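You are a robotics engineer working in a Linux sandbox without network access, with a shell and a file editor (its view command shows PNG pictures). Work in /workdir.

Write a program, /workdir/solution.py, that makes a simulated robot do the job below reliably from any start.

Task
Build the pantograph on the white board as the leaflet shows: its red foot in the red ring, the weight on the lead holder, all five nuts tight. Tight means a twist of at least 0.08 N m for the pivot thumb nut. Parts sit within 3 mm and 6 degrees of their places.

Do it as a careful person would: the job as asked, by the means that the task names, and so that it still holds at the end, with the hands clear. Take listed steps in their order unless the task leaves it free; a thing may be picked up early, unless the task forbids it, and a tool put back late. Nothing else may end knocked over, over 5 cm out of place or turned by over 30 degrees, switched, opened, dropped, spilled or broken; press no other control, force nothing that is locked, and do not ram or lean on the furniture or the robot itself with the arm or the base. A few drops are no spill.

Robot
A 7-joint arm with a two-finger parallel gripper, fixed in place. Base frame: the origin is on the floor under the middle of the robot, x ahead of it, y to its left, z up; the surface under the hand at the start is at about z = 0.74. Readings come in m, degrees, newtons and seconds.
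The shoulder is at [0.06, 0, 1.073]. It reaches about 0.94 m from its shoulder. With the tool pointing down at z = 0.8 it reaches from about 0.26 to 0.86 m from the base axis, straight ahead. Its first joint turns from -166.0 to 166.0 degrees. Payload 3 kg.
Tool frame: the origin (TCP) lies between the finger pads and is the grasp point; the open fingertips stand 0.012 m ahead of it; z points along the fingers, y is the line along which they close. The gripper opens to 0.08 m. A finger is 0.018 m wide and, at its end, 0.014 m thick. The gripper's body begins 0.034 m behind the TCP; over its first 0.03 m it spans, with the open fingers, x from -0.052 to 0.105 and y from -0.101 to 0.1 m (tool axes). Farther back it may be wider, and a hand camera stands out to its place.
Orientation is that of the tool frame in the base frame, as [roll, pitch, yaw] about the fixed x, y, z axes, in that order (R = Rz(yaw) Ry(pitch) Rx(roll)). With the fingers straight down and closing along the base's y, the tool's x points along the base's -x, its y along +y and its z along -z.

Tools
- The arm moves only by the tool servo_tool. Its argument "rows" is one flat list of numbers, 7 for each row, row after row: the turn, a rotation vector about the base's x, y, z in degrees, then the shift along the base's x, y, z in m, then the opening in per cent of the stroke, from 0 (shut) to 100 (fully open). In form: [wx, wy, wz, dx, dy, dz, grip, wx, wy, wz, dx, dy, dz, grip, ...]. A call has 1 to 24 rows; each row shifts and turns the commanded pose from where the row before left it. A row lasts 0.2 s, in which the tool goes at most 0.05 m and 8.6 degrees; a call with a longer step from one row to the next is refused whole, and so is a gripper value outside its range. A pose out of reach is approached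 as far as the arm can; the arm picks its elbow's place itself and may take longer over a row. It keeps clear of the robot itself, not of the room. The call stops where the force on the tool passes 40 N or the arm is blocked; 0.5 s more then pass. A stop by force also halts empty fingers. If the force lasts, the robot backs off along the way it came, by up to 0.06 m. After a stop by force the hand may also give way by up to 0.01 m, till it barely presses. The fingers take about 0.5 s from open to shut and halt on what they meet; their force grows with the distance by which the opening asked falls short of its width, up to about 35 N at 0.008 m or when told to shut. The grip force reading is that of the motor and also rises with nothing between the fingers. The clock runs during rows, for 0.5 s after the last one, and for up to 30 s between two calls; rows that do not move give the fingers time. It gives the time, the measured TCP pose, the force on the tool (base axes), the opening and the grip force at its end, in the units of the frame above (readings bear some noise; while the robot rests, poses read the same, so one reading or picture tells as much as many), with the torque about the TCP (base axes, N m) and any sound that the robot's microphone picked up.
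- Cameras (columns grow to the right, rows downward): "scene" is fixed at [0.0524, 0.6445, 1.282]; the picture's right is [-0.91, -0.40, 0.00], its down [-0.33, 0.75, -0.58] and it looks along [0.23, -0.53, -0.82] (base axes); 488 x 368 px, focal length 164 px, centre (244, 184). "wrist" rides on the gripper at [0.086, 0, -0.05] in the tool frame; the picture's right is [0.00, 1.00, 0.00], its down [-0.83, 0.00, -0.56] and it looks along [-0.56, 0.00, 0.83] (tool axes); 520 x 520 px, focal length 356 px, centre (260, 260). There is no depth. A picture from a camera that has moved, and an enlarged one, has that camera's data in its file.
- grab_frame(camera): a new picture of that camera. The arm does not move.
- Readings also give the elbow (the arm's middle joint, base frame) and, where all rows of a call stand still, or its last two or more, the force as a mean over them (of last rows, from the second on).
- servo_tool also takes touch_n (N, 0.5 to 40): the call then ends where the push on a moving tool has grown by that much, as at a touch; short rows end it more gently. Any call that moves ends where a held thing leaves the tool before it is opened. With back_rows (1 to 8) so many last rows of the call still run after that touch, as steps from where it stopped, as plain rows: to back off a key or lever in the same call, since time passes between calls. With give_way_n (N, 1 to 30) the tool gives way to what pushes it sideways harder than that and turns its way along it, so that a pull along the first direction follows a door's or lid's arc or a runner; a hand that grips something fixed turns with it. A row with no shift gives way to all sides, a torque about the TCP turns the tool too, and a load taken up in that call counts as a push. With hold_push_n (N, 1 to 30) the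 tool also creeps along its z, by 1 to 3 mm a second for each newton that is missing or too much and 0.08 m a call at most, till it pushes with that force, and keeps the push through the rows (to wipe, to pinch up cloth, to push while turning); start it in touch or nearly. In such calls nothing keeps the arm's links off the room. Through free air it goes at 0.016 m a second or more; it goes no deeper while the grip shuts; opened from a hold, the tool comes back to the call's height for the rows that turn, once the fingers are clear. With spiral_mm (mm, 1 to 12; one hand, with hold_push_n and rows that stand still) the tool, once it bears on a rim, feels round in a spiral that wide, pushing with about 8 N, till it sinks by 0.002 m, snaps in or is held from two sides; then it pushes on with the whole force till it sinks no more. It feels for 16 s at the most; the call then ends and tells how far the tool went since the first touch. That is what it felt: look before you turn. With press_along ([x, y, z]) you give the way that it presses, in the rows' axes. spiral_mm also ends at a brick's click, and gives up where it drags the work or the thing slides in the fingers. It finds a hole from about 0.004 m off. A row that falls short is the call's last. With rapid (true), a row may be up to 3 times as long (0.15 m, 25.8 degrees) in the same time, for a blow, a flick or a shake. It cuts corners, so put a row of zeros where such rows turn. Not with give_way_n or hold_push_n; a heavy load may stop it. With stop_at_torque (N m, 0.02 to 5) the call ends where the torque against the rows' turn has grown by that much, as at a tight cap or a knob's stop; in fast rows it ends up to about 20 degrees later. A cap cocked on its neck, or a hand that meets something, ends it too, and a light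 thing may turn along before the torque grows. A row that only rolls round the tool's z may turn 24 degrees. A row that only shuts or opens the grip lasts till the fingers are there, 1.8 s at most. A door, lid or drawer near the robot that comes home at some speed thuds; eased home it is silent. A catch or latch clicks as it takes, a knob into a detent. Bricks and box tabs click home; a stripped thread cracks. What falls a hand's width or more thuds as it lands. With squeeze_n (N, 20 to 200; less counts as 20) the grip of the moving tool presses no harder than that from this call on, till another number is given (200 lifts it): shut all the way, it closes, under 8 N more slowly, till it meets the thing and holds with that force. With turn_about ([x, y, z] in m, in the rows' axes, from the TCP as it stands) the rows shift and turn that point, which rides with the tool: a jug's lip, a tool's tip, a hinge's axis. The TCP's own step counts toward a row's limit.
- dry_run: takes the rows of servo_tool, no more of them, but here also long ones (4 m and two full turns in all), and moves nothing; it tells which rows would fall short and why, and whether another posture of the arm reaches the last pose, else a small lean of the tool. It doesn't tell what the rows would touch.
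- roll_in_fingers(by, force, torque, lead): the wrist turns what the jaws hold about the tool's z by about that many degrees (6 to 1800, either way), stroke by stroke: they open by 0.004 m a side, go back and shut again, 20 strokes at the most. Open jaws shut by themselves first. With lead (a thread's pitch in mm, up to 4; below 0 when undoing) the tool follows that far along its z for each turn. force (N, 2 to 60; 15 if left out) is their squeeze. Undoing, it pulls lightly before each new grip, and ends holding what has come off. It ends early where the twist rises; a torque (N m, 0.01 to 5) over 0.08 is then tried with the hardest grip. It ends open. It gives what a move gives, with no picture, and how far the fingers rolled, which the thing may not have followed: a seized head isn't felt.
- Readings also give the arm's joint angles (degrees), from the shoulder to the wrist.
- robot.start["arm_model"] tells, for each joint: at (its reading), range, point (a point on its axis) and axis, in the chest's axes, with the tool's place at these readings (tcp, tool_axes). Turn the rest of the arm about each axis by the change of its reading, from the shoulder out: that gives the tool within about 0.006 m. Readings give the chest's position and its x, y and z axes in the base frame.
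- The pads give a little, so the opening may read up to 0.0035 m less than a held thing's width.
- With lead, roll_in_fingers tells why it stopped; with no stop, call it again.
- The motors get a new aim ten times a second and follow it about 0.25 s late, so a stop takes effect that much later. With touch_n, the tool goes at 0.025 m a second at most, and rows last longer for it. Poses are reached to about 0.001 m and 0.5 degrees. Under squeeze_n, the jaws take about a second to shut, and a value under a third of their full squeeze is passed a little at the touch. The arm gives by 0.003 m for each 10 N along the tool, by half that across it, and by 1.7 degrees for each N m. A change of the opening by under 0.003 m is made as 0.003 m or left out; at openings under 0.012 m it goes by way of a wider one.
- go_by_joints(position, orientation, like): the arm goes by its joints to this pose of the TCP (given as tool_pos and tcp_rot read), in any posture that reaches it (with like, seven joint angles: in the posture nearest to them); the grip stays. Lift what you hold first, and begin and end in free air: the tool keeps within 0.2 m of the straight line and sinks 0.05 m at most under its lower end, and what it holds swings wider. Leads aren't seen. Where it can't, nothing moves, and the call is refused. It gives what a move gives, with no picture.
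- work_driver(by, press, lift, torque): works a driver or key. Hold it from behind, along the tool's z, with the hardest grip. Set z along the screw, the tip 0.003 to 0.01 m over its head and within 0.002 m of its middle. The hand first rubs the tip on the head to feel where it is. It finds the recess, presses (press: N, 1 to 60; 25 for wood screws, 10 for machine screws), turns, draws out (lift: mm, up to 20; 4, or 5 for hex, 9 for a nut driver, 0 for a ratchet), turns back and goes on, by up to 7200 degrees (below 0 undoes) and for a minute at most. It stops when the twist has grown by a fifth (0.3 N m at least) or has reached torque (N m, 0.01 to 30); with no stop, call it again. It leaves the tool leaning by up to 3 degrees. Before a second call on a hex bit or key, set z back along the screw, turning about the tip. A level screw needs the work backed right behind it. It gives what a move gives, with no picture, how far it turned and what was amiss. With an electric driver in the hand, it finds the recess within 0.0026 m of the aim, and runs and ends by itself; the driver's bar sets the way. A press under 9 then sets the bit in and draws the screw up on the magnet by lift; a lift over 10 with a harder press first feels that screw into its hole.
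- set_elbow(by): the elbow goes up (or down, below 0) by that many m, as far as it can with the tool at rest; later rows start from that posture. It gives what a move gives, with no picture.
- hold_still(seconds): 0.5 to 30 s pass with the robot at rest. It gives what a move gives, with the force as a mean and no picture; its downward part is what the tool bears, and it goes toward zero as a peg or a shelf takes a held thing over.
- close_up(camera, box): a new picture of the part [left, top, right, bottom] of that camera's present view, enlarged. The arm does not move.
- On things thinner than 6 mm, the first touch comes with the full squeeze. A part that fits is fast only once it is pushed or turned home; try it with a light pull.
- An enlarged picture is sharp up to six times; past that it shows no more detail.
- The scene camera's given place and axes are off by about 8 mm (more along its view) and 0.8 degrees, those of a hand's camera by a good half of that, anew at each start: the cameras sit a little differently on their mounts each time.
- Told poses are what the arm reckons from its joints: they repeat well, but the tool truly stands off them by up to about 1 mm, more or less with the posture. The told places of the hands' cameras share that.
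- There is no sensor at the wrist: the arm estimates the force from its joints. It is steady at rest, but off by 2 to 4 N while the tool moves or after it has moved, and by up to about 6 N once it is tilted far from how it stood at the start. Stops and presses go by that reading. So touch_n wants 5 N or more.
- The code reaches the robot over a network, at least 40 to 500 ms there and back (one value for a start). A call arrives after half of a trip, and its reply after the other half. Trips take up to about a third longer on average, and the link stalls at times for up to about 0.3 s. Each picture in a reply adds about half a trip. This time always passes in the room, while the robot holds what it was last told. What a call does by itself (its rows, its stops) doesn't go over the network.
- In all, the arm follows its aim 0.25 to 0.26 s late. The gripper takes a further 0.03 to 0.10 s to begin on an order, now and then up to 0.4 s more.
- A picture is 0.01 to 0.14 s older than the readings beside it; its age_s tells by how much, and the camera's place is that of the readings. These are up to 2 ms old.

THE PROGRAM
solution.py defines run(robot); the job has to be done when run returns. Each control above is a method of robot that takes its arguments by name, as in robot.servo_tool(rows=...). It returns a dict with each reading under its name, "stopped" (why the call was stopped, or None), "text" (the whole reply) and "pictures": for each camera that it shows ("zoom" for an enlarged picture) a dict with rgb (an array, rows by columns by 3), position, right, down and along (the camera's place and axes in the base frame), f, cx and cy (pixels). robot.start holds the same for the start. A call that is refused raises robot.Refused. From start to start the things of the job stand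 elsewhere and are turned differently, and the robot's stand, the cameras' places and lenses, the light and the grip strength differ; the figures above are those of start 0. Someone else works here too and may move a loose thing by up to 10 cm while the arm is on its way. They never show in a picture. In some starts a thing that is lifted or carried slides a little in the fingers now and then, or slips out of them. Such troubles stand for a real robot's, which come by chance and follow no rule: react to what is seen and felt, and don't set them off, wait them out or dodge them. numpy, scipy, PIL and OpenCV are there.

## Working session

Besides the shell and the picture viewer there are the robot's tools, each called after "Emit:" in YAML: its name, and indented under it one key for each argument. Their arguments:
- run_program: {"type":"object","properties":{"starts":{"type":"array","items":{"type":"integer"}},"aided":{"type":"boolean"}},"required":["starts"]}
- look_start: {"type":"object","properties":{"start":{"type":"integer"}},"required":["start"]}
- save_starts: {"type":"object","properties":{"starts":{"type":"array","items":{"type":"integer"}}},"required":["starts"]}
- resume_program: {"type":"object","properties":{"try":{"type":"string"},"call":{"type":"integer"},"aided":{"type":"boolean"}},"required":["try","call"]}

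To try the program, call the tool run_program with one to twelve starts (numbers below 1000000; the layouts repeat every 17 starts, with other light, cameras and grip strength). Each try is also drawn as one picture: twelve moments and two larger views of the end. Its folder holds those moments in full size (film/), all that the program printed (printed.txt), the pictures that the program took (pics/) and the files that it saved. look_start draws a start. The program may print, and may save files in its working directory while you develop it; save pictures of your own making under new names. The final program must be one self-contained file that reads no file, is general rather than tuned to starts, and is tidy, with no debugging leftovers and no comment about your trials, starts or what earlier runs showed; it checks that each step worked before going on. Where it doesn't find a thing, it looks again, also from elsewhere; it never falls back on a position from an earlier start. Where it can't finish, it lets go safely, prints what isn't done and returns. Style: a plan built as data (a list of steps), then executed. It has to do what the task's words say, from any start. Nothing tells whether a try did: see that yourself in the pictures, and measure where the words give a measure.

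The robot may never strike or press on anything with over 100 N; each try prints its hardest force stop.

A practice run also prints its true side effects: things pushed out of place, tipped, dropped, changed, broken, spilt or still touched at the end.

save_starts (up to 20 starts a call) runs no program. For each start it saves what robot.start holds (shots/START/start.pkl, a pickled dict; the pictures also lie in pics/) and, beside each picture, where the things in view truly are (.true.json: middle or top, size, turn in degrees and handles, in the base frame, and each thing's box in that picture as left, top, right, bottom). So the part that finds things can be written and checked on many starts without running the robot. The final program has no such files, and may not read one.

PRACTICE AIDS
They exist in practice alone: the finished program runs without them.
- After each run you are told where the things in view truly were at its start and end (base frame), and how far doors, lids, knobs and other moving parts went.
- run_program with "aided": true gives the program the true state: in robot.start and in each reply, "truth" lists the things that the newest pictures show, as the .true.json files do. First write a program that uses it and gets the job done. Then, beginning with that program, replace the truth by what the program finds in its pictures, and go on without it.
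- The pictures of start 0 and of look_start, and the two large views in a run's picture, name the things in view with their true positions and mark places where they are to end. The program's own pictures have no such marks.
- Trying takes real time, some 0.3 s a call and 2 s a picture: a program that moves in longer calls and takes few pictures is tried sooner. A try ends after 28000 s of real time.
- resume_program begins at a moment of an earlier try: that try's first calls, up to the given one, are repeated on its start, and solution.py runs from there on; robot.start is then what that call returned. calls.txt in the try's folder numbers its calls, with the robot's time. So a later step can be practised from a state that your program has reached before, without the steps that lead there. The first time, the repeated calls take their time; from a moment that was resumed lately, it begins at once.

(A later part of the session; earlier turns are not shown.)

```bash
cd /workdir && wc -l dev/src/*.py solution.py && ls runs | tail -20
```

```text
   128 dev/src/a_head.py
   222 dev/src/b_arm.py
   177 dev/src/c_board.py
   165 dev/src/d_shapes.py
   203 dev/src/e_fit.py
   109 dev/src/f_spot.py
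   209 dev/src/g_bench.py
   133 dev/src/h_plan.py
   441 dev/src/i_work.py
   116 dev/src/j_run.py
  1969 solution.py
  3872 total
010_start42
011_start43
011_start44
011_start45
011_start46
011_start47
011_start48
011_start49
011_start50
012_start34
013_start34
014_start34
015_start34
016_start34
017_start34
018_start34
018_start36
018_start37
018_start40
019_start34
```

```bash
cd /workdir && cat dev/src/i_work.py dev/src/j_run.py
```

```text
# ---------------------------------------------------------------------------------------------
# Moving, looking at parts and taking them
# ---------------------------------------------------------------------------------------------

TRAY_ENDS = [(-320, 70), (-320, -90), (320, -90), (320, 70)]
WHOLE_KIT = [(-400, -130), (-400, 90), (-150, 50), (-150, -110), (150, -110), (150, 50), (400, 90), (400, -130)]


class Handler:
    """Handles one loose part at a time."""

    def __init__(self, robot):
        self.arm, self.bench = Arm(robot), Bench()
        self.held, self.hold, self.taken_from = None, None, None
        self.pads_aside = 0.0

    # -- Moving ---------------------------------------------------------------------------------

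    def clearance(self, tool, obstacles):
        free = room(tool, hand_boxes(self.arm.opening), obstacles).min()
        return min(free, room(tool @ self.hold, self.held.shape.boxes(), obstacles).min()) if self.held else free

    def check_hold(self, stopped=None):
        """Raises if the fingers have lost their part, which is then looked for under them."""
        if self.held and (abs(self.arm.width - self.held.shape.width) > 4.5 or "left" in (stopped or "")):
            part, self.held = self.held, None
            part.place = self.arm.tool @ self.hold
            part.place = raised(part.place, floor_at(part.middle) + part.shape.top / 2 - part.middle[2])
            part.score = JUST_HANDLED
            raise Trouble(f"the {part.shape.name} is not in the fingers")

    def go(self, *targets, **options):
        """A move that has to arrive, with whatever is held."""
        stopped = self.arm.move(*targets, **options)
        self.check_hold(stopped)
        shift, twist = gap(self.arm.tool, targets[-1])
        if stopped or np.linalg.norm(shift) > 5 or np.linalg.norm(twist) > 3:
            raise Trouble(f"the hand did not get there: {stopped or 'out of reach'}")

    def rise(self, height, step=10.0):
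        self.check_hold(self.arm.move(raised(self.arm.aim, height), step=step))

    def lower(self, tool, touch):
        """Goes down to the pose till it touches. Returns how far above the pose it ends."""
        stopped = self.arm.move(tool, step=3.0, touch_n=touch)
        self.check_hold(stopped)
        return self.arm.tool[2, 3] - tool[2, 3] if stopped else 0.0

    def travel(self, goal):
        """Goes up, across and down, no higher than it takes to clear everything."""
        start, obstacles = self.arm.aim, self.bench.obstacles(self.held)
        for lift in (0, 10, 20, 35, 55, 80, 120, 180, 260):
            level = min(start[2, 3], goal[2, 3]) + lift
            first, last = (raised(tool, max(0.0, level - tool[2, 3])) for tool in (start, goal))
            straight = self.arm.between(first, last, 15.0, 4.0)
            bulges = np.sin(np.pi * np.arange(1, len(straight) + 1) / len(straight))
            for inward in (0, 60, 130, -60):
                way = [shifted(tool, -inward * bulge * towards(self.arm.outward(tool[:3, 3])))
                       for tool, bulge in zip(straight, bulges)]
                if all(self.arm.reaches(tool, 12) and self.clearance(tool, obstacles) > 10 for tool in [first] + way):
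                    if first[2, 3] > start[2, 3] + 1:
                        self.go(first, step=25.0)
                    self.go(*way[::-2][::-1])
                    if last[2, 3] > goal[2, 3] + 1:
                        self.go(goal, step=15.0)
                    return
        raise Trouble("there is no free way for the hand")

    def look(self, point, distance, leans, avoid=(), border=None):
        """A picture of the point from the first viewpoint with room, turned well away from the headings to avoid."""
        arm, obstacles = self.arm, self.bench.obstacles()
        headings = [arm.outward(point) + swing for swing in (0, 45, -45, 90, -85, 135, 180)]
        headings = [h for h in headings if all(abs(wrap(h - other)) > 50 for other in avoid)]
        headings.sort(key=lambda h: abs(arm.wrist_turn(pose(point, hand_rotation(h))) - arm.wrist_turn(arm.aim)))
        for farther in (0, 40, 90):
            for lean in leans:
                for heading in headings:
                    tool = arm.looking(point, distance + farther, heading, lean)
                    if arm.reaches(tool) and self.clearance(tool, obstacles) > 15:
                        self.travel(tool)
                        return arm.photo() if border is None else arm.photo(point, border)
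        raise Trouble("there is no viewpoint within reach")

    def stand_off(self, tool, offset):
        """Goes to the pose shifted along its own axes, or as near to that as there is room and reach."""
        obstacles = self.bench.obstacles(self.held)
        for share in (1.0, 0.5, 0.0):
            for lift in range(0, 61, 6):
                goal = raised(tool @ pose(np.multiply(offset, (share, share, 1))), lift)
                if self.arm.reaches(goal) and self.clearance(goal, obstacles) > 10:
                    return self.travel(goal)
        return self.travel(raised(tool, 45))

    def home_in(self, tool):
        """Goes to the pose, and once more if the arm misses it by more than it usually does."""
        for _ in range(3):
            self.go(tool, step=12.0)
            shift, twist = gap(self.arm.tool, tool)
            if np.linalg.norm(shift[:2]) < 0.7 and abs(twist[2]) < 0.35:
                break

    def get_clear(self):
        """Rises clear of everything; empty fingers open first."""
        if not self.held and self.arm.width < 60:
            self.arm.grip(max(self.arm.width + 6, 20.0))
        if self.arm.tool[2, 3] < 100:
            self.rise(110 - self.arm.tool[2, 3])

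    # -- Finding --------------------------------------------------------------------------------

    def survey(self, centres):
        self.arm.grip(80.0)
        views = [self.look(np.array([*centre, TRAY_Z]), 330, (28, 18, 8, -4)) for centre in centres]
        if self.bench.tone is None:
            self.bench.tone = tray_tone(views)
        self.bench.take_stock(views)
        print("stock", [(p.shape.name, round(p.score, 1), *p.middle[:2].round().astype(int).tolist()) for p in self.bench.parts if not p.fitted], file=_log)  #DBG

    def find(self, shape):
        """A loose part of this shape, measured from close by. Looks ever farther round where none is at hand."""
        last = self.bench.likeliest(shape)
        nearby = [last.middle[:2] + [0, y] for y in (-40, 40)] if last else TRAY_ENDS
        for centres in (None, nearby, WHOLE_KIT, TRAY_ENDS):
            if centres:
                self.survey(centres)
            for _ in range(len(self.bench.loose(shape)) + 1):
                part = self.bench.likeliest(shape)
                part = part and self.inspect(part)
                if part:
                    return part
        raise Trouble(f"no {shape.name} was found")

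    def inspect(self, part):
        """Looks at the part from two sides. Returns it as it lies now, or None."""
        shape, bench = part.shape, self.bench
        self.arm.grip(80.0)
        size = np.ptp(shape.hull(), axis=0).max()
        above = self.look(part.middle, 170 + 0.5 * size, (30, 20, 10, 0, -10))
        bench.parts.remove(part)
        bench.take_stock([above], [s for s in STOCK if s is shape or not s.slabs])
        near = [p for p in bench.loose(shape) if np.linalg.norm((p.middle - part.middle)[:2]) < 130]
        if near:
            part = min(near, key=lambda p: np.linalg.norm(p.middle - part.middle))
        else:
            bench.parts.append(part)
        yaw = bearing(part.place[:3, 0])
        avoid = [yaw, yaw + 180] if shape.slabs else [heading_of(above.tool)]
        views = [above, self.look(part.middle, 140 + 0.4 * size, (0, 12, -10, 24), avoid, 0.5 * size + 25)]
        for view in views:
            view.blockers = bench.in_front_of(part)
        if shape.slabs:
            part.place, fit = fit_bar(views, shape, part.middle, yaw, bench.tone)
        else:
            part.place, fit = fit_round(views, shape, part.place)
        report("inspect", part, fit, views)  #DBG
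        if fit < (0.5 if near else 0.6) or bench.is_double(part):
            bench.dismiss(part)
            return None
        bench.confirm(part)
        return part

    # -- Taking and letting go ------------------------------------------------------------------

    def reach_for(self, part, grasp, opening):
        """Looks at the part once more, and lowers the open fingers round it."""
        arm, shape = self.arm, part.shape
        hold = inverse(grasp) @ part.place
        arm.grip(opening)
        self.stand_off(grasp, (-50, 0, -70))
        view = arm.photo(apply(part.place, shape.hull(20.0)), 8)
        view.blockers = self.bench.in_front_of(part)
        place, fit = locate_near([view], shape, part.place, (4, 4, 0), [2, 2, 0.3, 0.2, 0.2, 1])
        report("before grasp", Part(shape, place), fit, [view], part.place)  #DBG
        if fit < 0.45:
            raise Trouble(f"the {shape.name} is no longer where it was")
        part.place = place
        grasp = above_floor(place @ inverse(hold) @ pose((0, -self.pads_aside, 0)), opening)
        self.travel(raised(grasp, 40 if shape is HOLDER else 25))
        self.home_in(raised(grasp, 14))
        if self.lower(grasp, 8) > 1.5:
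            raise Trouble(f"the fingers met something beside the {shape.name}")

    def take(self, part, grasp, opening):
        self.reach_for(part, grasp, opening)
        self.arm.grip(0.0)
        self.held, self.taken_from = part, part.place
        self.hold = centred(part.shape, inverse(self.arm.tool) @ part.place)
        self.check_hold()
        self.rise(45 if part.shape is HOLDER else 18, 6.0)
        self.look_in_hand()
        if not part.shape.slabs:
            self.pads_aside = float(np.clip(apply(self.hold, part.shape.middle)[1], -1, 1))

    def look_in_hand(self):
        """Measures how the part sits in the fingers. Returns by how many degrees it has turned there."""
        shape, before = self.held.shape, self.hold
        view = self.arm.photo(apply(self.arm.tool @ before, shape.hull(20.0)), 10)
        place, fit = locate_in_hand(view, shape, before)
        report("in hand", Part(shape, place), fit, [view], view.tool @ before)  #DBG
        if fit < 0.5:
            raise BadHold(f"the {shape.name} is not seen in the fingers")
        self.hold = squared(shape, inverse(view.tool) @ place)
        return angle_between(before[:3, 2], self.hold[:3, 2])

    def let_go(self):
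        part, self.held = self.held, None
        part.place, part.score = self.arm.tool @ self.hold, JUST_HANDLED
        self.arm.grip(part.shape.width + 8)
        self.rise(45)

    def put_down(self, tool):
        self.travel(raised(tool, 45 if self.held.shape is HOLDER else 18))
        self.lower(tool, 6)
        self.let_go()

    def put_back(self):
        if self.held:
            self.put_down(above_floor(raised(self.taken_from @ inverse(self.hold), 0.5), self.held.shape.width + 8))

    def restage(self, part):
        """Moves a round part to a free spot within easy reach, and turns it as near to upright as the hand can."""
        arm, obstacles = self.arm, self.bench.obstacles(part)
        spot = free_spot(arm, part.middle, obstacles)

        def endings(hold):
            return set_downs(part.shape, spot, hold, arm.outward(spot))

        grasp = choose_grasp(arm, part, grasps(part, LEANS), endings, obstacles)
        if grasp is None:
            self.bench.dismissed.append(part)
            raise Trouble(f"the hand has no room to take the {part.shape.name}")
        self.take(part, *grasp)
        tool = best_of(arm, endings(self.hold), part.shape.width + 8, obstacles)[1]
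        if tool is None:
            raise BadHold(f"the hand has no room to put the {part.shape.name} down")
        self.put_down(tool)


# ---------------------------------------------------------------------------------------------
# Fitting parts and checking the work
# ---------------------------------------------------------------------------------------------

THREAD_PITCH, TIGHT = 1.0, 0.15


class Builder(Handler):
    """Fits the parts and keeps track of the steps that are done."""

    def __init__(self, robot):
        super().__init__(robot)
        self.placed, self.misses = {}, 0

    def fetch(self, step):
        """Returns a part for the step: held so that it can be fitted, or else found on its seat."""
        goal = raised(step.goal(), step.drop)
        for _ in range(6):
            part = self.find(step.shape)
            if step.shape is not NUT and step.carries(part):
                return part
            leans = LEANS if step.shape is not NUT else (0,) * (part.tilt < 5)
            grasp = choose_grasp(self.arm, part, grasps(part, leans), lambda hold: placings(step.shape, goal, hold),
                                 self.bench.obstacles(part))
            if grasp:
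                (self.reach_for if step.carries(part) else self.take)(part, *grasp)
                return part
            if step.shape.slabs or step.carries(part):
                break
            self.restage(part)
        raise Trouble(f"the {step.shape.name} cannot be taken as it lies")

    def measure_seats(self, step, tool):
        """Where the step's seats truly are, seen from near the pose that the part goes on from."""
        views, found = [], []
        sideways, near = ((0, 32, -45), (0, -32, -45)), ((-50, 0, -step.travel - 45), (0, 0, -step.travel - 22))
        for offset in sideways if step.shape.slabs else near:
            self.stand_off(tool, offset)
            views.append(self.arm.photo([[*xy, step.seat.middle[2]] for xy in step.sites], 18))
            views[-1].blockers = [(step.shape, views[-1].tool @ self.hold)]
        for xy in step.sites:
            place, fit = locate_near(views, step.seat, flat_pose(xy, 0), (7, 7, 0), [4, 4, 0.4, 0.3, 0.3, 0.1])
            report("seat", Part(step.seat, place), fit, views, flat_pose(xy, 0))  #DBG
            found.append(apply(place, step.seat.middle)[:2])
            if fit < 0.4:
                raise Disturbed(f"the {step.seat.name} is not seen in its place")
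        if len(found) == 2 and abs(np.linalg.norm(found[1] - found[0]) - PITCH) > 3:
            raise Disturbed("the studs do not stand as far apart as the holes")
        return found

    def goal_for(self, step, seats):
        """The part's pose on these seats. The short pale bar is aimed so that the long dark one will span both studs."""
        if step.shape is not SHORT_PALE:
            return step.goal(seats)
        apex = next(apply(p.place, (2 * PITCH, 0, 0))[:2] for p in self.placed.values() if p.shape is LONG_PALE)
        spread = np.degrees(np.arccos(min(1.0, np.linalg.norm(apex - seats[0]) / 2 / PITCH)))
        return flat_pose(seats[0], step.height, bearing(apex - seats[0]) - spread)

    def put_on(self, step):
        """Lowers the held part onto its seats. Returns the pose that it is to end in."""
        shape, nominal = step.shape, raised(step.goal(), step.drop)
        tool = best_of(self.arm, placings(shape, nominal, self.hold), shape.width + 8, self.bench.obstacles(self.held))[1]
        if tool is None:
            raise BadHold(f"the hand has no room to fit the {shape.name}")
        turned = inverse(nominal) @ tool @ self.hold
        goal = self.goal_for(step, self.measure_seats(step, tool)) @ turned
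        for _ in range(3):
            self.travel(raised(goal @ inverse(self.hold), step.travel + 12))
            if self.look_in_hand() < 3:
                break
        tool = shifted(goal @ inverse(self.hold), 1.2 * (self.misses > 1) * towards(137.5 * self.misses))
        if (shape is NUT and angle_between(tool[:3, 2], -UP) > 4
                or room(raised(tool, step.drop), hand_boxes(shape.width), self.bench.obstacles(self.held)).min() <= 0):
            raise BadHold(f"the {shape.name} has slid in the fingers")
        self.home_in(raised(tool, step.travel + 3))
        report_hover(self, goal)  #DBG
        short = step.drop + self.lower(raised(tool, step.drop), 6)
        print("lowered", round(short, 2), file=_log)  #DBG
        if short > step.enough or (shape.slabs and self.look_in_hand() > 1.5):
            self.misses += 1
            self.rise(step.travel + 12, 5.0)
            self.look_in_hand()
            raise Trouble(f"the {shape.name} did not go onto the {step.seat.name}")
        return goal

    def measure_seated(self, part, goal):
        """How far off its goal's height the part's first end or its middle is; endless if it is not seen there."""
        shape = part.shape
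        views = [self.arm.photo(apply(goal, shape.hull(20.0)), 10)]
        if shape.slabs or shape is HOLDER:
            self.arm.grip(80.0)
            avoid = [heading_of(views[0].tool)] * (shape is HOLDER)
            views.append(self.look(part.middle, 130 + np.ptp(shape.hull()[:, 0]) / 2.5, (30, 20, 10, 0)[len(avoid) * 3:],
                                   avoid, 0.5 * np.ptp(shape.hull(), axis=0).max() + 15))
        for view in views:
            view.blockers = self.bench.in_front_of(part)
        if shape.slabs:
            place, fit = locate_near(views, shape, goal, (3, 3, 3), [2, 2, 3, 0.5, 2, 1], (-1, 0, 1))
        else:
            place, fit = locate_near(views, shape, raised(goal, 2), (1, 1, 5), [0.7, 0.7, 4, 0.5, 0.5, 1])
        report("seated", Part(shape, place), fit, views, goal)  #DBG
        if fit < 0.45:
            return np.inf
        part.place = place
        heights = strays(shape, place, goal)[:, 2]
        return max(abs(heights[0]), abs(heights.mean()))

    def tighten(self, part, goal):
        """Runs the nut down its stud till the twist has risen twice. One that binds high up is taken off again."""
        arm, self.held = self.arm, None
        part.place, part.score = raised(goal, 4), JUST_HANDLED
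        torque, firm_before = TIGHT, False
        for by in (1800, 720, 360, 360, 360, 360, 360, 360):
            firm = "torque" in (arm.roll(by, torque, THREAD_PITCH) or "")
            height = self.measure_seated(part, flat_pose(arm.tool[:2, 3], goal[2, 3]))
            print("rolled", by, torque, firm, arm.reply.get("fingers rolled"), round(height, 2), file=_log)  #DBG
            if height == np.inf:
                raise Trouble("the nut is not seen on its stud")
            if height > 2.4 and (firm or by == 360):
                break
            if firm and firm_before:
                return self.rise(45)
            firm_before = firm
            if not firm and by == 360 and height < 1.2:
                torque = max(0.1, 0.88 * torque)
        for _ in range(3):
            arm.roll(-1800, 2 * TIGHT, -THREAD_PITCH)
            if abs(arm.width - NUT.width) < 4.5:
                arm.opening = 0.0
                self.held, self.hold = part, pose((0, 0, NUT.grip + NUT.middle[2]), hand_rotation(0))
                self.rise(18, 6.0)
                self.look_in_hand()
                break
        raise Trouble("the nut did not run down its thread")

    def fit(self, step):
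        part = self.held or self.fetch(step)
        goal = self.put_on(step) if self.held else step.goal([part.middle[:2]])
        if step.shape is NUT:
            self.tighten(part, goal)
        elif self.held:
            self.let_go()
            if self.measure_seated(part, goal) > 2.8:
                raise Trouble(f"the {part.shape.name} is not seated")
        part.fitted, self.placed[step], self.misses = True, part, 0

    # -- Checking -------------------------------------------------------------------------------

    def look_over(self):
        """Measures the fitted parts against the printed outline. Raises if one has left its place."""
        arm = self.arm
        arm.grip(80.0)
        whole = self.look(np.array([0.0, 0.0, 10.0]), 310, (30, 20, 10, 0), [0, 180])
        whole.blockers = [(part.shape, part.place) for part in self.placed.values()]
        before = arm.kit
        miss = calibrate(arm, [whole], (5, 3))
        print("registered", round(miss, 2), (inverse(before) @ arm.kit)[:3, 3].round(2), file=_log)  #DBG
        if miss > 1.0:
            arm.kit = before
            whole = arm.photo()
        covered = any(part.shape.colour == "dark" for part in self.placed.values())
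        for step, part in list(self.placed.items()):
            shape = part.shape
            if shape is WASHER and covered:
                continue
            view = whole if shape.slabs else arm.photo(apply(part.place, shape.hull(20.0)), 12)
            view.blockers = [(p.shape, p.place) for p in self.placed.values() if p is not part]
            expected = raised(part.place, step.height - part.place[2, 3])
            place, fit = locate_near([view], shape, expected, (6, 6, 0), [4, 4, 0.3, 0.2, 0.2, 3],
                                     np.arange(-3, 3.1, 0.5) if shape.slabs else (0,))
            report("review", Part(shape, place), fit, [view], step.goal())  #DBG
            if fit < 0.4:
                part.fitted, part.score = False, JUST_HANDLED
                del self.placed[step]
                raise Trouble(f"the {shape.name} is no longer in its place")
            part.place = place

    def square_up(self, part, goal):
        """Closes the fingers on a fitted bar where it ought to lie, which swings it there."""
        there = Part(part.shape, goal)
        grasp = choose_grasp(self.arm, there, squeezes(there), None, self.bench.obstacles(part))
        if grasp is None:
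            raise Trouble(f"the hand has no room to set the {part.shape.name} straight")
        self.reach_for(part, *grasp)
        self.arm.grip(0.0)
        self.arm.grip(grasp[1])
        self.rise(45)

    def review(self, slack):
        """Sees that all is in place, and swings the bars onto their outline where the play lets them lie beside it."""
        for _ in range(5):
            self.look_over()
            aside = {step: np.abs(strays(step.shape, part.place, step.goal())[:, 1]).max()
                     for step, part in self.placed.items() if step.shape.slabs}
            print("aside", np.round(list(aside.values()), 2), file=_log)  #DBG
            step = next((step for step in aside if aside[step] > slack), None)
            if step is None:
                return
            self.square_up(self.placed[step], step.goal())
            slack = min(slack + 0.3, 2.6)
        raise Trouble("the bars do not come to lie on their outline")


# ---------------------------------------------------------------------------------------------
# The plan
# ---------------------------------------------------------------------------------------------

@dataclass(frozen=True, eq=False)
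class Fit:
    """A step that puts one part in its place."""
    name: str
    shape: Shape
    seat: Shape           # what the part goes onto
    sites: tuple          # where its one or two seats stand
    height: float         # of its underside once it is home
    travel: float         # how far it slides down its seats
    enough: float         # how near to home the hand has to bring it
    drop: float = 0.3     # how far above home it is let go
    yaw: float = 0.0      # where a bar with one seat points

    def goal(self, seats=None):
        """The part's pose on seats that stand at these places."""
        seats = self.sites if seats is None else seats
        if len(seats) == 1:
            return flat_pose(seats[0], self.height, self.yaw)
        along = unit(seats[1] - seats[0])
        return flat_pose((seats[0] + seats[1] - PITCH * along) / 2, self.height, bearing(along))

    def carries(self, part):
        """Whether the part is on this step's seats; a nut may be anywhere on its thread."""
        off = np.abs(strays(self.shape, part.place, self.goal()))
        aside = [2, 4] if self.shape.slabs and len(self.sites) == 1 else [5, 5]
        return ((np.linalg.norm(off[:, :2], axis=1) < aside).all()
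                and off[:, 2].max() < (self.enough if self.shape is NUT else 2.8))

    def is_done(self, builder):
        return self in builder.placed

    def carry_out(self, builder):
        builder.fit(self)


@dataclass(eq=False)
class Check:
    """A step that looks the work over and sets the bars straight."""
    name: str
    slack: float          # how far a bar's end may lie beside its place
    passed: bool = False

    def is_done(self, builder):
        return self.passed

    def carry_out(self, builder):
        builder.review(self.slack)
        self.passed = True


def make_plan():
    studs = {"left": LEFT, "top": APEX, "right": RIGHT, "red": RING}
    slant = bearing(APEX - POST)
    return [
        Fit("long pale bar on the post", LONG_PALE, POST_SEAT, (POST,), 8, 12, 8, yaw=slant),
        Fit("short pale bar with its red foot in the ring", SHORT_PALE, RING_SEAT, (RING,), 8, 4, 2.2, yaw=slant),
        *[Fit(f"washer on the {name} stud", WASHER, BARE_STUD, (xy,), 15, 16, 12, 3.5) for name, xy in studs.items()],
        Fit("long dark bar on the top and right studs", LONG_DARK, WASHER_STUD, (APEX, RIGHT), 19, 12, 8),
        Fit("short dark bar on the left and red studs", SHORT_DARK, WASHER_STUD, (LEFT, RING), 19, 12, 8),
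        Fit("nut tight on the post", NUT, POST_TIP, (POST,), 15, 5, 6.5),
        *[Fit(f"nut tight on the {name} stud", NUT, STUD_TIP, (xy,), 26, 5, 6.5) for name, xy in studs.items()],
        Check("bars straight on their outline", 1.3),
        Fit("lead holder in the sleeve", HOLDER, SLEEVE, (LEAD,), 0, 37, 12, 1.0),
        Fit("weight on the lead holder", WEIGHT, HOLDER_TOP, (LEAD,), 57.5, 22.5, 14, 1.0),
        Check("everything in its place", 2.2),
    ]


ATTEMPTS = 10


def execute(builder, plan):
    """Takes the first step that is not done, till none is left. After a trouble it first puts things in order."""
    failures, trouble = Counter(), None
    while step := next((step for step in plan if not step.is_done(builder)), None):
        if failures[step] == ATTEMPTS:
            raise Trouble(f"{ATTEMPTS} attempts failed")
        print("STEP", step.name, file=_log)  #DBG
        try:
            if trouble:
                builder.get_clear()
                stuck = isinstance(trouble, Disturbed) or failures[step] % 4 == 3
                if stuck or isinstance(trouble, BadHold):
                    builder.put_back()
                if stuck and builder.placed:
                    builder.review(1.5)
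            step.carry_out(builder)
            trouble = None
        except (Trouble, builder.arm.robot.Refused) as error:
            print(f"{step.name}: {error}")
            print("TROUBLE", error, file=_log)  #DBG
            trouble = error
            failures[step] += 1


def run(robot):
    builder, plan = Builder(robot), make_plan()
    spy(robot, builder)  #DBG
    try:
        find_board(builder.arm)
        builder.survey(TRAY_ENDS)
        execute(builder, plan)
    except (Trouble, robot.Refused) as trouble:
        print("Giving up:", trouble)
    finally:
        for step in plan:
            if not step.is_done(builder):
                print("Not done:", step.name)
                break  #DBG
        for action in (builder.put_back, builder.get_clear):
            with suppress(Trouble, robot.Refused):
                action()
```

```bash
cd /workdir && ls -la runs/019_start34 | head -20; ls runs | grep -c 019; tail -5 runs/019_start34/printed.txt 2>/dev/null; cat dev/src/a_head.py dev/src/b_arm.py dev/debug.py
```

```text
total 1268
drwxr-xr-x  4 agent agent    4096 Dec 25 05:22 .
drwxr-xr-x 39 agent agent    4096 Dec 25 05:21 ..
-rw-r--r--  1 agent agent     638 Jan  1  1970 calls.txt
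drwxr-xr-x  2 agent agent    4096 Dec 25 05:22 film
-rw-r--r--  1 agent agent 1176829 Jan  1  1970 film.png
drwxr-xr-x  2 agent agent    4096 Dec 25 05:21 pics
-rw-r--r--  1 agent agent    3648 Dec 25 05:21 printed.txt
-rw-r--r--  1 agent agent   87933 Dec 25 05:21 solution.py
-rw-r--r--  1 agent agent    4050 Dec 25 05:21 trace.txt
1
[500. 400. 100.] turn -130 miss 0.5 0.1 [65.2, 27.5, -23.2, 117.3, 16.8, 38.3, 118.7] 1.3179 []
[500. 400. 100.] turn -140 miss 0.2 0.3 [82.1, 33.3, -41.0, 116.1, 32.6, 42.4, 118.3] 1.3031 []
[500. 400. 100.] turn -155 miss 1.1 0.1 [102.7, 53.8, -66.6, 113.1, 60.5, 58.2, 118.8] 1.233 []
[500. 400. 100.] turn -90 miss 0.7 0.4 [97.5, 45.6, -59.0, 114.1, 51.6, 51.6, 57.3] 1.2639 []
[500. 400. 100.] turn 0 miss 0.6 0.2 [86.9, 35.9, -46.2, 115.6, 37.6, 44.4, -24.5] 1.2951 []
"""Builds the pantograph kit on its drawing board, in the order of the leaflet.

Lengths are in mm and angles in degrees. Poses are 4 x 4 matrices in the kit frame: its origin is the
middle of the white board's top, x runs from the post to the lead and y towards the leaflet.
"""
from collections import Counter
from contextlib import suppress
from dataclasses import dataclass
from functools import lru_cache

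import cv2
import numpy as np
from scipy.optimize import least_squares
from scipy.spatial.transform import Rotation

# ---------------------------------------------------------------------------------------------
# The kit
# ---------------------------------------------------------------------------------------------

TRAY_Z, TABLE_Z = -10.0, -19.0
BOARD_HALF, TRAY_HALF = (195.0, 131.0), (430.0, 165.0)
TABLE_IN_BASE = 740.0
PITCH = 120.0
POST, RING, LEAD = np.array([-155.0, -75.0]), np.array([0.0, -75.0]), np.array([155.0, -75.0])
APEX = RING + [0.0, np.sqrt((2 * PITCH) ** 2 - 155.0 ** 2)]
LEFT, RIGHT = (POST + APEX) / 2, (APEX + LEAD) / 2
OUTLINE_HALF = 14.0
UP = np.array([0.0, 0.0, 1.0])


class Trouble(Exception):
    """A step did not work out."""


class BadHold(Trouble):
    """The part in the fingers has to be put down and taken anew."""


class Disturbed(Trouble):
    """What was built before is no longer as it should be."""


# ---------------------------------------------------------------------------------------------
# Geometry
# ---------------------------------------------------------------------------------------------

def unit(v):
    v = np.asarray(v, float)
    return v / (np.linalg.norm(v, axis=-1, keepdims=True) + 1e-12)


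def turn(vector):
    return Rotation.from_rotvec(np.asarray(vector, float), degrees=True).as_matrix()


def turn_of(matrix):
    return Rotation.from_matrix(matrix).as_rotvec(degrees=True)


def pose(position=(0, 0, 0), rotation=None):
    out = np.eye(4)
    out[:3, 3] = position
    if rotation is not None:
        out[:3, :3] = rotation
    return out


def flat_pose(xy, z, yaw=0.0):
    return pose([xy[0], xy[1], z], turn([0, 0, yaw]))


def inverse(frame):
    return pose(-frame[:3, :3].T @ frame[:3, 3], frame[:3, :3].T)


def apply(frame, points):
    return np.asarray(points, float) @ frame[:3, :3].T + frame[:3, 3]


def shifted(frame, offset):
    return pose(frame[:3, 3] + offset, frame[:3, :3])


def raised(frame, height):
    return shifted(frame, height * UP)


def nudged(frame, change):
    """The frame shifted, and turned about its own origin."""
    return pose(frame[:3, 3] + change[:3, 3], change[:3, :3] @ frame[:3, :3])


def gap(start, end):
    return end[:3, 3] - start[:3, 3], turn_of(end[:3, :3] @ start[:3, :3].T)


def bearing(v):
    return float(np.degrees(np.arctan2(v[1], v[0])))


def towards(angle):
    return np.array([np.cos(np.radians(angle)), np.sin(np.radians(angle)), 0.0])


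def wrap(angle, low=-180.0):
    return (angle - low) % 360.0 + low


def angle_between(a, b):
    return float(np.degrees(np.arccos(np.clip(unit(a) @ unit(b), -1, 1))))


def hand_rotation(heading, lean=0.0):
    """Fingers down, camera looking towards heading; a positive lean lifts the camera's side."""
    return turn([0, 0, heading]) @ turn([0, lean, 0]) @ np.diag([-1.0, 1.0, -1.0])


def heading_of(frame):
    return bearing(frame[:3, 1]) - 90.0


def floor_at(points):
    """Height of the board, the tray or the table under these points."""
    x, y = np.abs(np.asarray(points)[..., 0]), np.abs(np.asarray(points)[..., 1])
    on_tray = np.where((x <= TRAY_HALF[0]) & (y <= TRAY_HALF[1]), TRAY_Z, TABLE_Z)
    return np.where((x <= BOARD_HALF[0]) & (y <= BOARD_HALF[1]), 0.0, on_tray)


# ---------------------------------------------------------------------------------------------
# The arm and its camera
# ---------------------------------------------------------------------------------------------

def camera_pose(picture):
    axes = np.array([picture["right"], picture["down"], picture["along"]]).T
    return pose(1000 * np.array(picture["position"]), Rotation.from_matrix(axes).as_matrix())


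def tool_pose(reply):
    rotation = Rotation.from_euler("xyz", reply["tcp_rot"], degrees=True).as_matrix()
    return pose(1000 * np.array(reply["tool_pos"]), rotation)


class View:
    """A picture, with the poses of the camera and the tool that took it."""

    def __init__(self, picture, camera, tool):
        self.rgb = np.asarray(picture["rgb"])
        self.log = np.log(self.rgb.astype(np.float32) + 12.0)
        self.focal = picture["f"]
        self.centre = np.array([picture["cx"], picture["cy"]]) - 0.5
        self.told = camera_pose(picture)
        self.camera, self.tool = camera, tool
        self.opening = 80.0
        self.blockers, self.fields, self.smoothed = [], {}, {}

    def smooth(self, blur):
        blur = round(float(blur) * 2) / 2
        if blur not in self.smoothed:
            self.smoothed[blur] = cv2.GaussianBlur(colour_boost(self.log), (0, 0), blur)
        return self.smoothed[blur]

    @property
    def eye(self):
        return self.camera[:3, 3]

    def project(self, points):
        local = (np.asarray(points, float) - self.eye) @ self.camera[:3, :3]
        return local[..., :2] / np.maximum(local[..., 2:], 1.0) * self.focal + self.centre

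    def inside(self, pixels, margin=2):
        size = np.array(self.rgb.shape[1::-1])
        return ((pixels >= margin) & (pixels <= size - 1 - margin)).all(-1)

    def behind_fingers(self, points):
        """Whether a finger lies on the line of sight to each point."""
        back = inverse(self.tool)
        eye, rays = apply(back, self.eye), apply(back, points)
        rays = rays - eye + 1e-9
        half, hidden = self.opening / 2, False
        for side in (-1, 1):
            for inner, outer, wide, top, tip in FINGER_BOXES:
                a = (np.array([-wide - 1, side * (half + inner - 0.5), top]) - eye) / rays
                b = (np.array([wide + 1, side * (half + outer + 2), tip + 1]) - eye) / rays
                enter, leave = np.minimum(a, b).max(-1), np.maximum(a, b).min(-1)
                hidden = hidden | ((enter < leave) & (enter < 1))
        return hidden

    def behind_blockers(self, points):
        hidden = np.zeros(len(points), bool)
        for shape, place in self.blockers:
            back = inverse(place)
            hidden |= shape.hides(apply(back, self.eye), apply(back, points), -0.5)
        return hidden

    def sees(self, points, margin=2):
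        points = np.asarray(points, float)
        shown = np.array(self.inside(self.project(points), margin))
        shown[shown] = ~self.behind_fingers(points[shown])
        return shown


def sample(image, pixels):
    grid = np.asarray(pixels, np.float32)
    flat = grid.reshape(grid.shape[0], -1, 2)
    values = cv2.remap(image, flat[..., 0], flat[..., 1], cv2.INTER_LINEAR, borderMode=cv2.BORDER_REPLICATE)
    return values.reshape(grid.shape[:-1] + image.shape[2:])


# A finger as boxes: inner and outer face from the pad, half width, upper and lower end along the tool's z.
FINGER_BOXES = [(0.0, 14.0, 9.0, -10.0, 12.0), (5.0, 27.0, 11.0, -40.0, -6.0)]
FINGERTIP = 12.0
SHOULDER = np.array([60.0, 0.0, 1073.0])
FLANGE = np.array([0.0, 0.0, -210.0])
WRIST_RANGE = (270.0, 704.0)


class Arm:
    """Moves the tool in the kit frame and takes pictures with the hand camera."""

    def __init__(self, robot):
        self.robot = robot
        self.reply = robot.start
        self.measured = tool_pose(robot.start)
        self.bias = np.eye(4)
        self.commanded = self.measured.copy()
        self.opening = 1000 * robot.start["gripper_width"]
        picture = robot.start["pictures"]["wrist"]
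        self.mount = inverse(self.measured) @ camera_pose(picture)
        self.lens = picture
        self.correction = np.eye(4)
        self.kit = pose([0, 0, TABLE_IN_BASE - TABLE_Z])

    @property
    def tool(self):
        return inverse(self.kit) @ self.measured

    @property
    def aim(self):
        return inverse(self.kit) @ self.commanded

    @property
    def width(self):
        return 1000 * self.reply["gripper_width"]

    @property
    def camera_in_tool(self):
        return self.mount @ self.correction

    def outward(self, point):
        """The heading that points from the shoulder to this point."""
        return bearing(np.asarray(point)[:2] - apply(inverse(self.kit), SHOULDER)[:2])

    def wrist_turn(self, tool):
        """How far the hand is turned from pointing outward, within the range of the last joint."""
        return wrap(heading_of(tool) - self.outward(apply(tool, FLANGE)), -135.0)

    def reaches(self, tool, slack=0.0):
        along, flange = tool[:3, 2], apply(tool, FLANGE) - apply(inverse(self.kit), SHOULDER)
        wrist = np.linalg.norm(flange - 88 * unit(flange - (flange @ along) * along))
        return WRIST_RANGE[0] - slack < wrist < WRIST_RANGE[1] + slack

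    def call(self, control, **arguments):
        self.reply = getattr(self.robot, control)(**arguments)
        self.measured = nudged(tool_pose(self.reply), self.bias)
        trace(control, arguments, self.reply)  #DBG
        return self.reply

    def between(self, start, end, step, step_turn=8.0):
        """Poses from start to end, turning the way that the wrist's range allows."""
        wound = -self.reply["joint angles"][6]
        change = self.wrist_turn(end) - wound - wrap(self.wrist_turn(start) - wound)
        sweep = (wrap(self.outward(apply(end, FLANGE)) - self.outward(apply(start, FLANGE)))
                 + (wrap(change) if abs(wrap(change)) < 20 else change))
        rest = turn_of(turn([0, 0, -sweep]) @ end[:3, :3] @ start[:3, :3].T)
        shift = end[:3, 3] - start[:3, 3]
        count = int(max(1, np.ceil(np.linalg.norm(shift) / step),
                        np.ceil((abs(sweep) + np.linalg.norm(rest)) / step_turn)))
        return [pose(start[:3, 3] + s * shift, turn([0, 0, s * sweep]) @ turn(s * rest) @ start[:3, :3])
                for s in np.arange(1, count + 1) / count]

    def follow(self, poses, **options):
        """Runs through the poses, a row each. Returns why the robot stopped, or None."""
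        for first in range(0, len(poses), 24):
            rows, way = [], [self.commanded] + [self.kit @ target for target in poses[first:first + 24]]
            for shift, twist in map(gap, way, way[1:]):
                rows += [*twist, *shift / 1000, min(100.0, self.opening / 0.8)]
            stopped = self.call("servo_tool", rows=[float(v) for v in rows], **options)["stopped"]
            self.commanded = self.measured.copy() if stopped else way[-1]
            if stopped:
                return stopped
        self.settle(0.3)
        return None

    def settle(self, share):
        """Draws the reckoned command towards the measured pose, which scatters about the true command."""
        shift, twist = gap(self.commanded, self.measured)
        if np.linalg.norm(shift) > 4 or np.linalg.norm(twist) > 2:
            share = 1.0
        self.commanded = nudged(self.commanded, pose(share * shift, turn(share * twist)))

    def move(self, *targets, step=40.0, **options):
        poses, start = [], self.aim
        for target in targets:
            poses += self.between(start, target, step)
            start = target
        return self.follow(poses, **options)

    def grip(self, opening, **options):
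        self.opening = opening
        self.follow([self.aim], **options)

    def roll(self, by, torque, lead):
        """Rolls what is between the fingers about their axis. Returns why that stopped early, or None."""
        stopped = self.call("roll_in_fingers", by=by, force=15, torque=torque, lead=lead)["stopped"]
        self.commanded, self.opening = self.measured.copy(), self.width
        return stopped

    def view_of(self, picture):
        """The picture as a view. Its camera data tell the tool's pose best, so the readings are tied to them."""
        tool = camera_pose(picture) @ inverse(self.mount)
        shift, twist = gap(self.measured, tool)
        change = pose(shift, turn(twist))
        self.bias, self.commanded, self.measured = nudged(self.bias, change), nudged(self.commanded, change), tool
        told = inverse(self.kit) @ camera_pose(picture)
        view = View(picture, told @ self.correction, told @ inverse(self.mount))
        view.opening = self.width
        return view

    def photo(self, points=None, border=0.0):
        """A picture of the whole view, or one enlarged on these points and a border round them."""
        if points is not None:
            whole = View(self.lens, self.tool @ self.camera_in_tool, self.tool)
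            points = np.atleast_2d(points)
            pixels = whole.project(points)
            grow = border * whole.focal / ((points - whole.eye) @ whole.camera[:3, 2]).clip(30)[:, None]
            size = whole.rgb.shape[0]
            low, high = (pixels - 1.2 * grow).min(0).clip(0, size), (pixels + 1.2 * grow).max(0).clip(0, size)
            side = int(max(size / 6 + 1, (high - low).max()))
            if side < 0.9 * size:
                left, top = (int(v) for v in ((low + high - side) / 2).clip(0, size - side))
                reply = self.robot.close_up(camera="wrist", box=[left, top, left + side, top + side])
                return self.view_of(reply["pictures"]["zoom"])
        return self.view_of(self.robot.grab_frame(camera="wrist")["pictures"]["wrist"])

    def looking(self, point, distance, heading, lean):
        """The tool pose whose camera has the point in mid-picture."""
        rotation = hand_rotation(heading, lean)
        return pose(np.asarray(point) - rotation @ apply(self.camera_in_tool, (0, 0, distance)), rotation)


import pickle, os, copy
_log = open('trace.txt', 'w', buffering=1) if __name__ != 'lib' else None
_spy = dict(truth=[], worker=None, n=0, calls=0)
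np.set_printoptions(suppress=True, linewidth=200)
def trace(control, arguments, reply):
    a = {k: (len(v) // 7 if k == 'rows' else v) for k, v in arguments.items()}
    extra = [l for l in reply['text'].splitlines() if not l.startswith(('t:', 'tool_pos', 'tcp_rot', 'wrist_force', 'ft_torque', 'gripper_width', 'grasp_force', 'joint angles', 'elbow', 'joints allow', 'chest', 'mean force'))]
    w = _spy['worker']
    p = (inverse(w.arm.kit) @ w.arm.measured) if w else tool_pose(reply)
    print('   #', _spy['calls'], reply['t'], control, a, p[:3, 3].round(1), 'h%.1f l%.1f' % (heading_of(p), angle_between(p[:3, 2], -UP)), 'F', reply['wrist_force'], 'T', reply['ft_torque'], 'w', reply['gripper_width'], reply['grasp_force'], 'q7', reply['joint angles'][6], ' | '.join(extra), file=_log, flush=True)
def overlay(view, items, gamma=0.75):
    im = (255 * (view.rgb / 255.) ** gamma).astype('u1')
    for shape, place in items:
        for p in view.project(visible_edges(view, shape, place)[1]):
            cv2.circle(im, (int(p[0] * 16), int(p[1] * 16)), 20, (0, 255, 255), -1, cv2.LINE_AA, 4)
    return im
def spy(robot, worker):
    _spy['worker'] = worker
    for nm in ('grab_frame', 'close_up', 'servo_tool', 'roll_in_fingers', 'hold_still', 'dry_run', 'go_by_joints'):
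        def wrapf(f):
            def g(**kw):
                _spy['calls'] += 1
                r = f(**kw)
                if r.get('truth'): _spy['truth'] = r['truth']
                return r
            return g
        setattr(robot, nm, wrapf(getattr(robot, nm)))
_names = {'long pale bar': 'long pale bar', 'short pale bar': 'short pale bar', 'long dark bar': 'long dark bar', 'short dark bar': 'short dark bar', 'washer': 'nylon washer', 'nut': 'pivot thumb nut', 'weight': 'ring weight', 'lead holder': 'lead holder'}
_centres = {'long pale bar': (120, 0, 7.5), 'short pale bar': (60, 0, 7.5), 'long dark bar': (121, 0, -0.5), 'short dark bar': (60, 0, 3.5), 'washer': (0, 0, 2), 'nut': (0, 0, 6), 'weight': (0, 0, 6), 'lead holder': (0, 0, 40)}
def _truth(shape, place):
    w = _spy['worker']
    if shape.name not in _names or not w: return ''
    c = apply(place, _centres[shape.name])
    ts = [(apply(inverse(w.arm.kit), 1000 * np.array(t['centre'])), t) for t in _spy['truth'] if t['name'] == _names[shape.name]]
    if not ts: return ''
    p, t = min(ts, key=lambda e: np.linalg.norm(e[0] - c))
    return ' ERR %s' % (c - p).round(1) + (' yaw %.2f' % wrap(2 * (bearing(place[:3, 0]) + bearing(w.arm.kit[:3, 0]) - t['yaw'])) .__truediv__(2) if shape.slabs else '') + ' tilt %s' % t.get('tilt') + (' turn %s' % t.get('yaw') if shape is NUT else '')
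def report(tag, part, fit, views, before=None):
    _spy['n'] += 1
    s = '%03d %s %s fit %.2f at %s yaw %.2f tilt %.1f' % (_spy['n'], tag, part.shape.name, fit, part.place[:3, 3].round(1), bearing(part.place[:3, 0]), part.tilt)
    if before is not None:
        d = inverse(before) @ part.place; m = np.array(part.shape.middle, float)
        s += ' d %s %s' % ((apply(d, m) - m).round(2), turn_of(d[:3, :3]).round(2))
    print(s + _truth(part.shape, part.place), file=_log)
    cv2.imwrite('o%03d.jpg' % _spy['n'], np.hstack([cv2.resize(overlay(v, [(part.shape, part.place)]), (520, 520)) for v in views])[..., ::-1])
    keep = []
    for v in views:
        keep.append(dict(rgb=cv2.imencode('.png', v.rgb)[1], f=v.focal, c=v.centre, camera=v.camera, tool=v.tool, opening=v.opening, blockers=[(a.name, b) for a, b in v.blockers]))
    pickle.dump(dict(tag=tag, shape=part.shape.name, place=part.place, before=before, fit=fit, views=keep, truth=_spy['truth'], kit=_spy['worker'].arm.kit, tone=_spy['worker'].bench.tone), open('r%03d.pkl' % _spy['n'], 'wb'))
def report_hover(w, goal):
    d = inverse(goal) @ w.arm.tool @ w.hold
    print('hover miss', d[:3, 3].round(2), turn_of(d[:3, :3]).round(2), file=_log)
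def state_of(w):
    a = {k: v for k, v in w.arm.__dict__.items() if k not in ('robot', 'reply')}
    return dict(arm=a, parts=[(p.shape.name, p.place, p.score, p.fitted) for p in w.bench.parts], tone=w.bench.tone, held=w.bench.parts.index(w.held) if w.held else None, hold=w.hold, calls=_spy['calls'])
def restore(robot, state):
    shapes = {s.name: s for s in STOCK}
    if 'wrist' not in robot.start.get('pictures', {}):
        robot.start['pictures'] = robot.grab_frame(camera='wrist')['pictures']
    w = Builder(robot); spy(robot, w)
    w.arm.__dict__.update(state['arm']); _spy['calls'] = state['calls']
    w.bench.parts = [Part(shapes[n], p, s, f) for n, p, s, f in state['parts']]; w.bench.tone = state['tone']
    if state['held'] is not None: w.held, w.hold = w.bench.parts[state['held']], state['hold']
    return w
```

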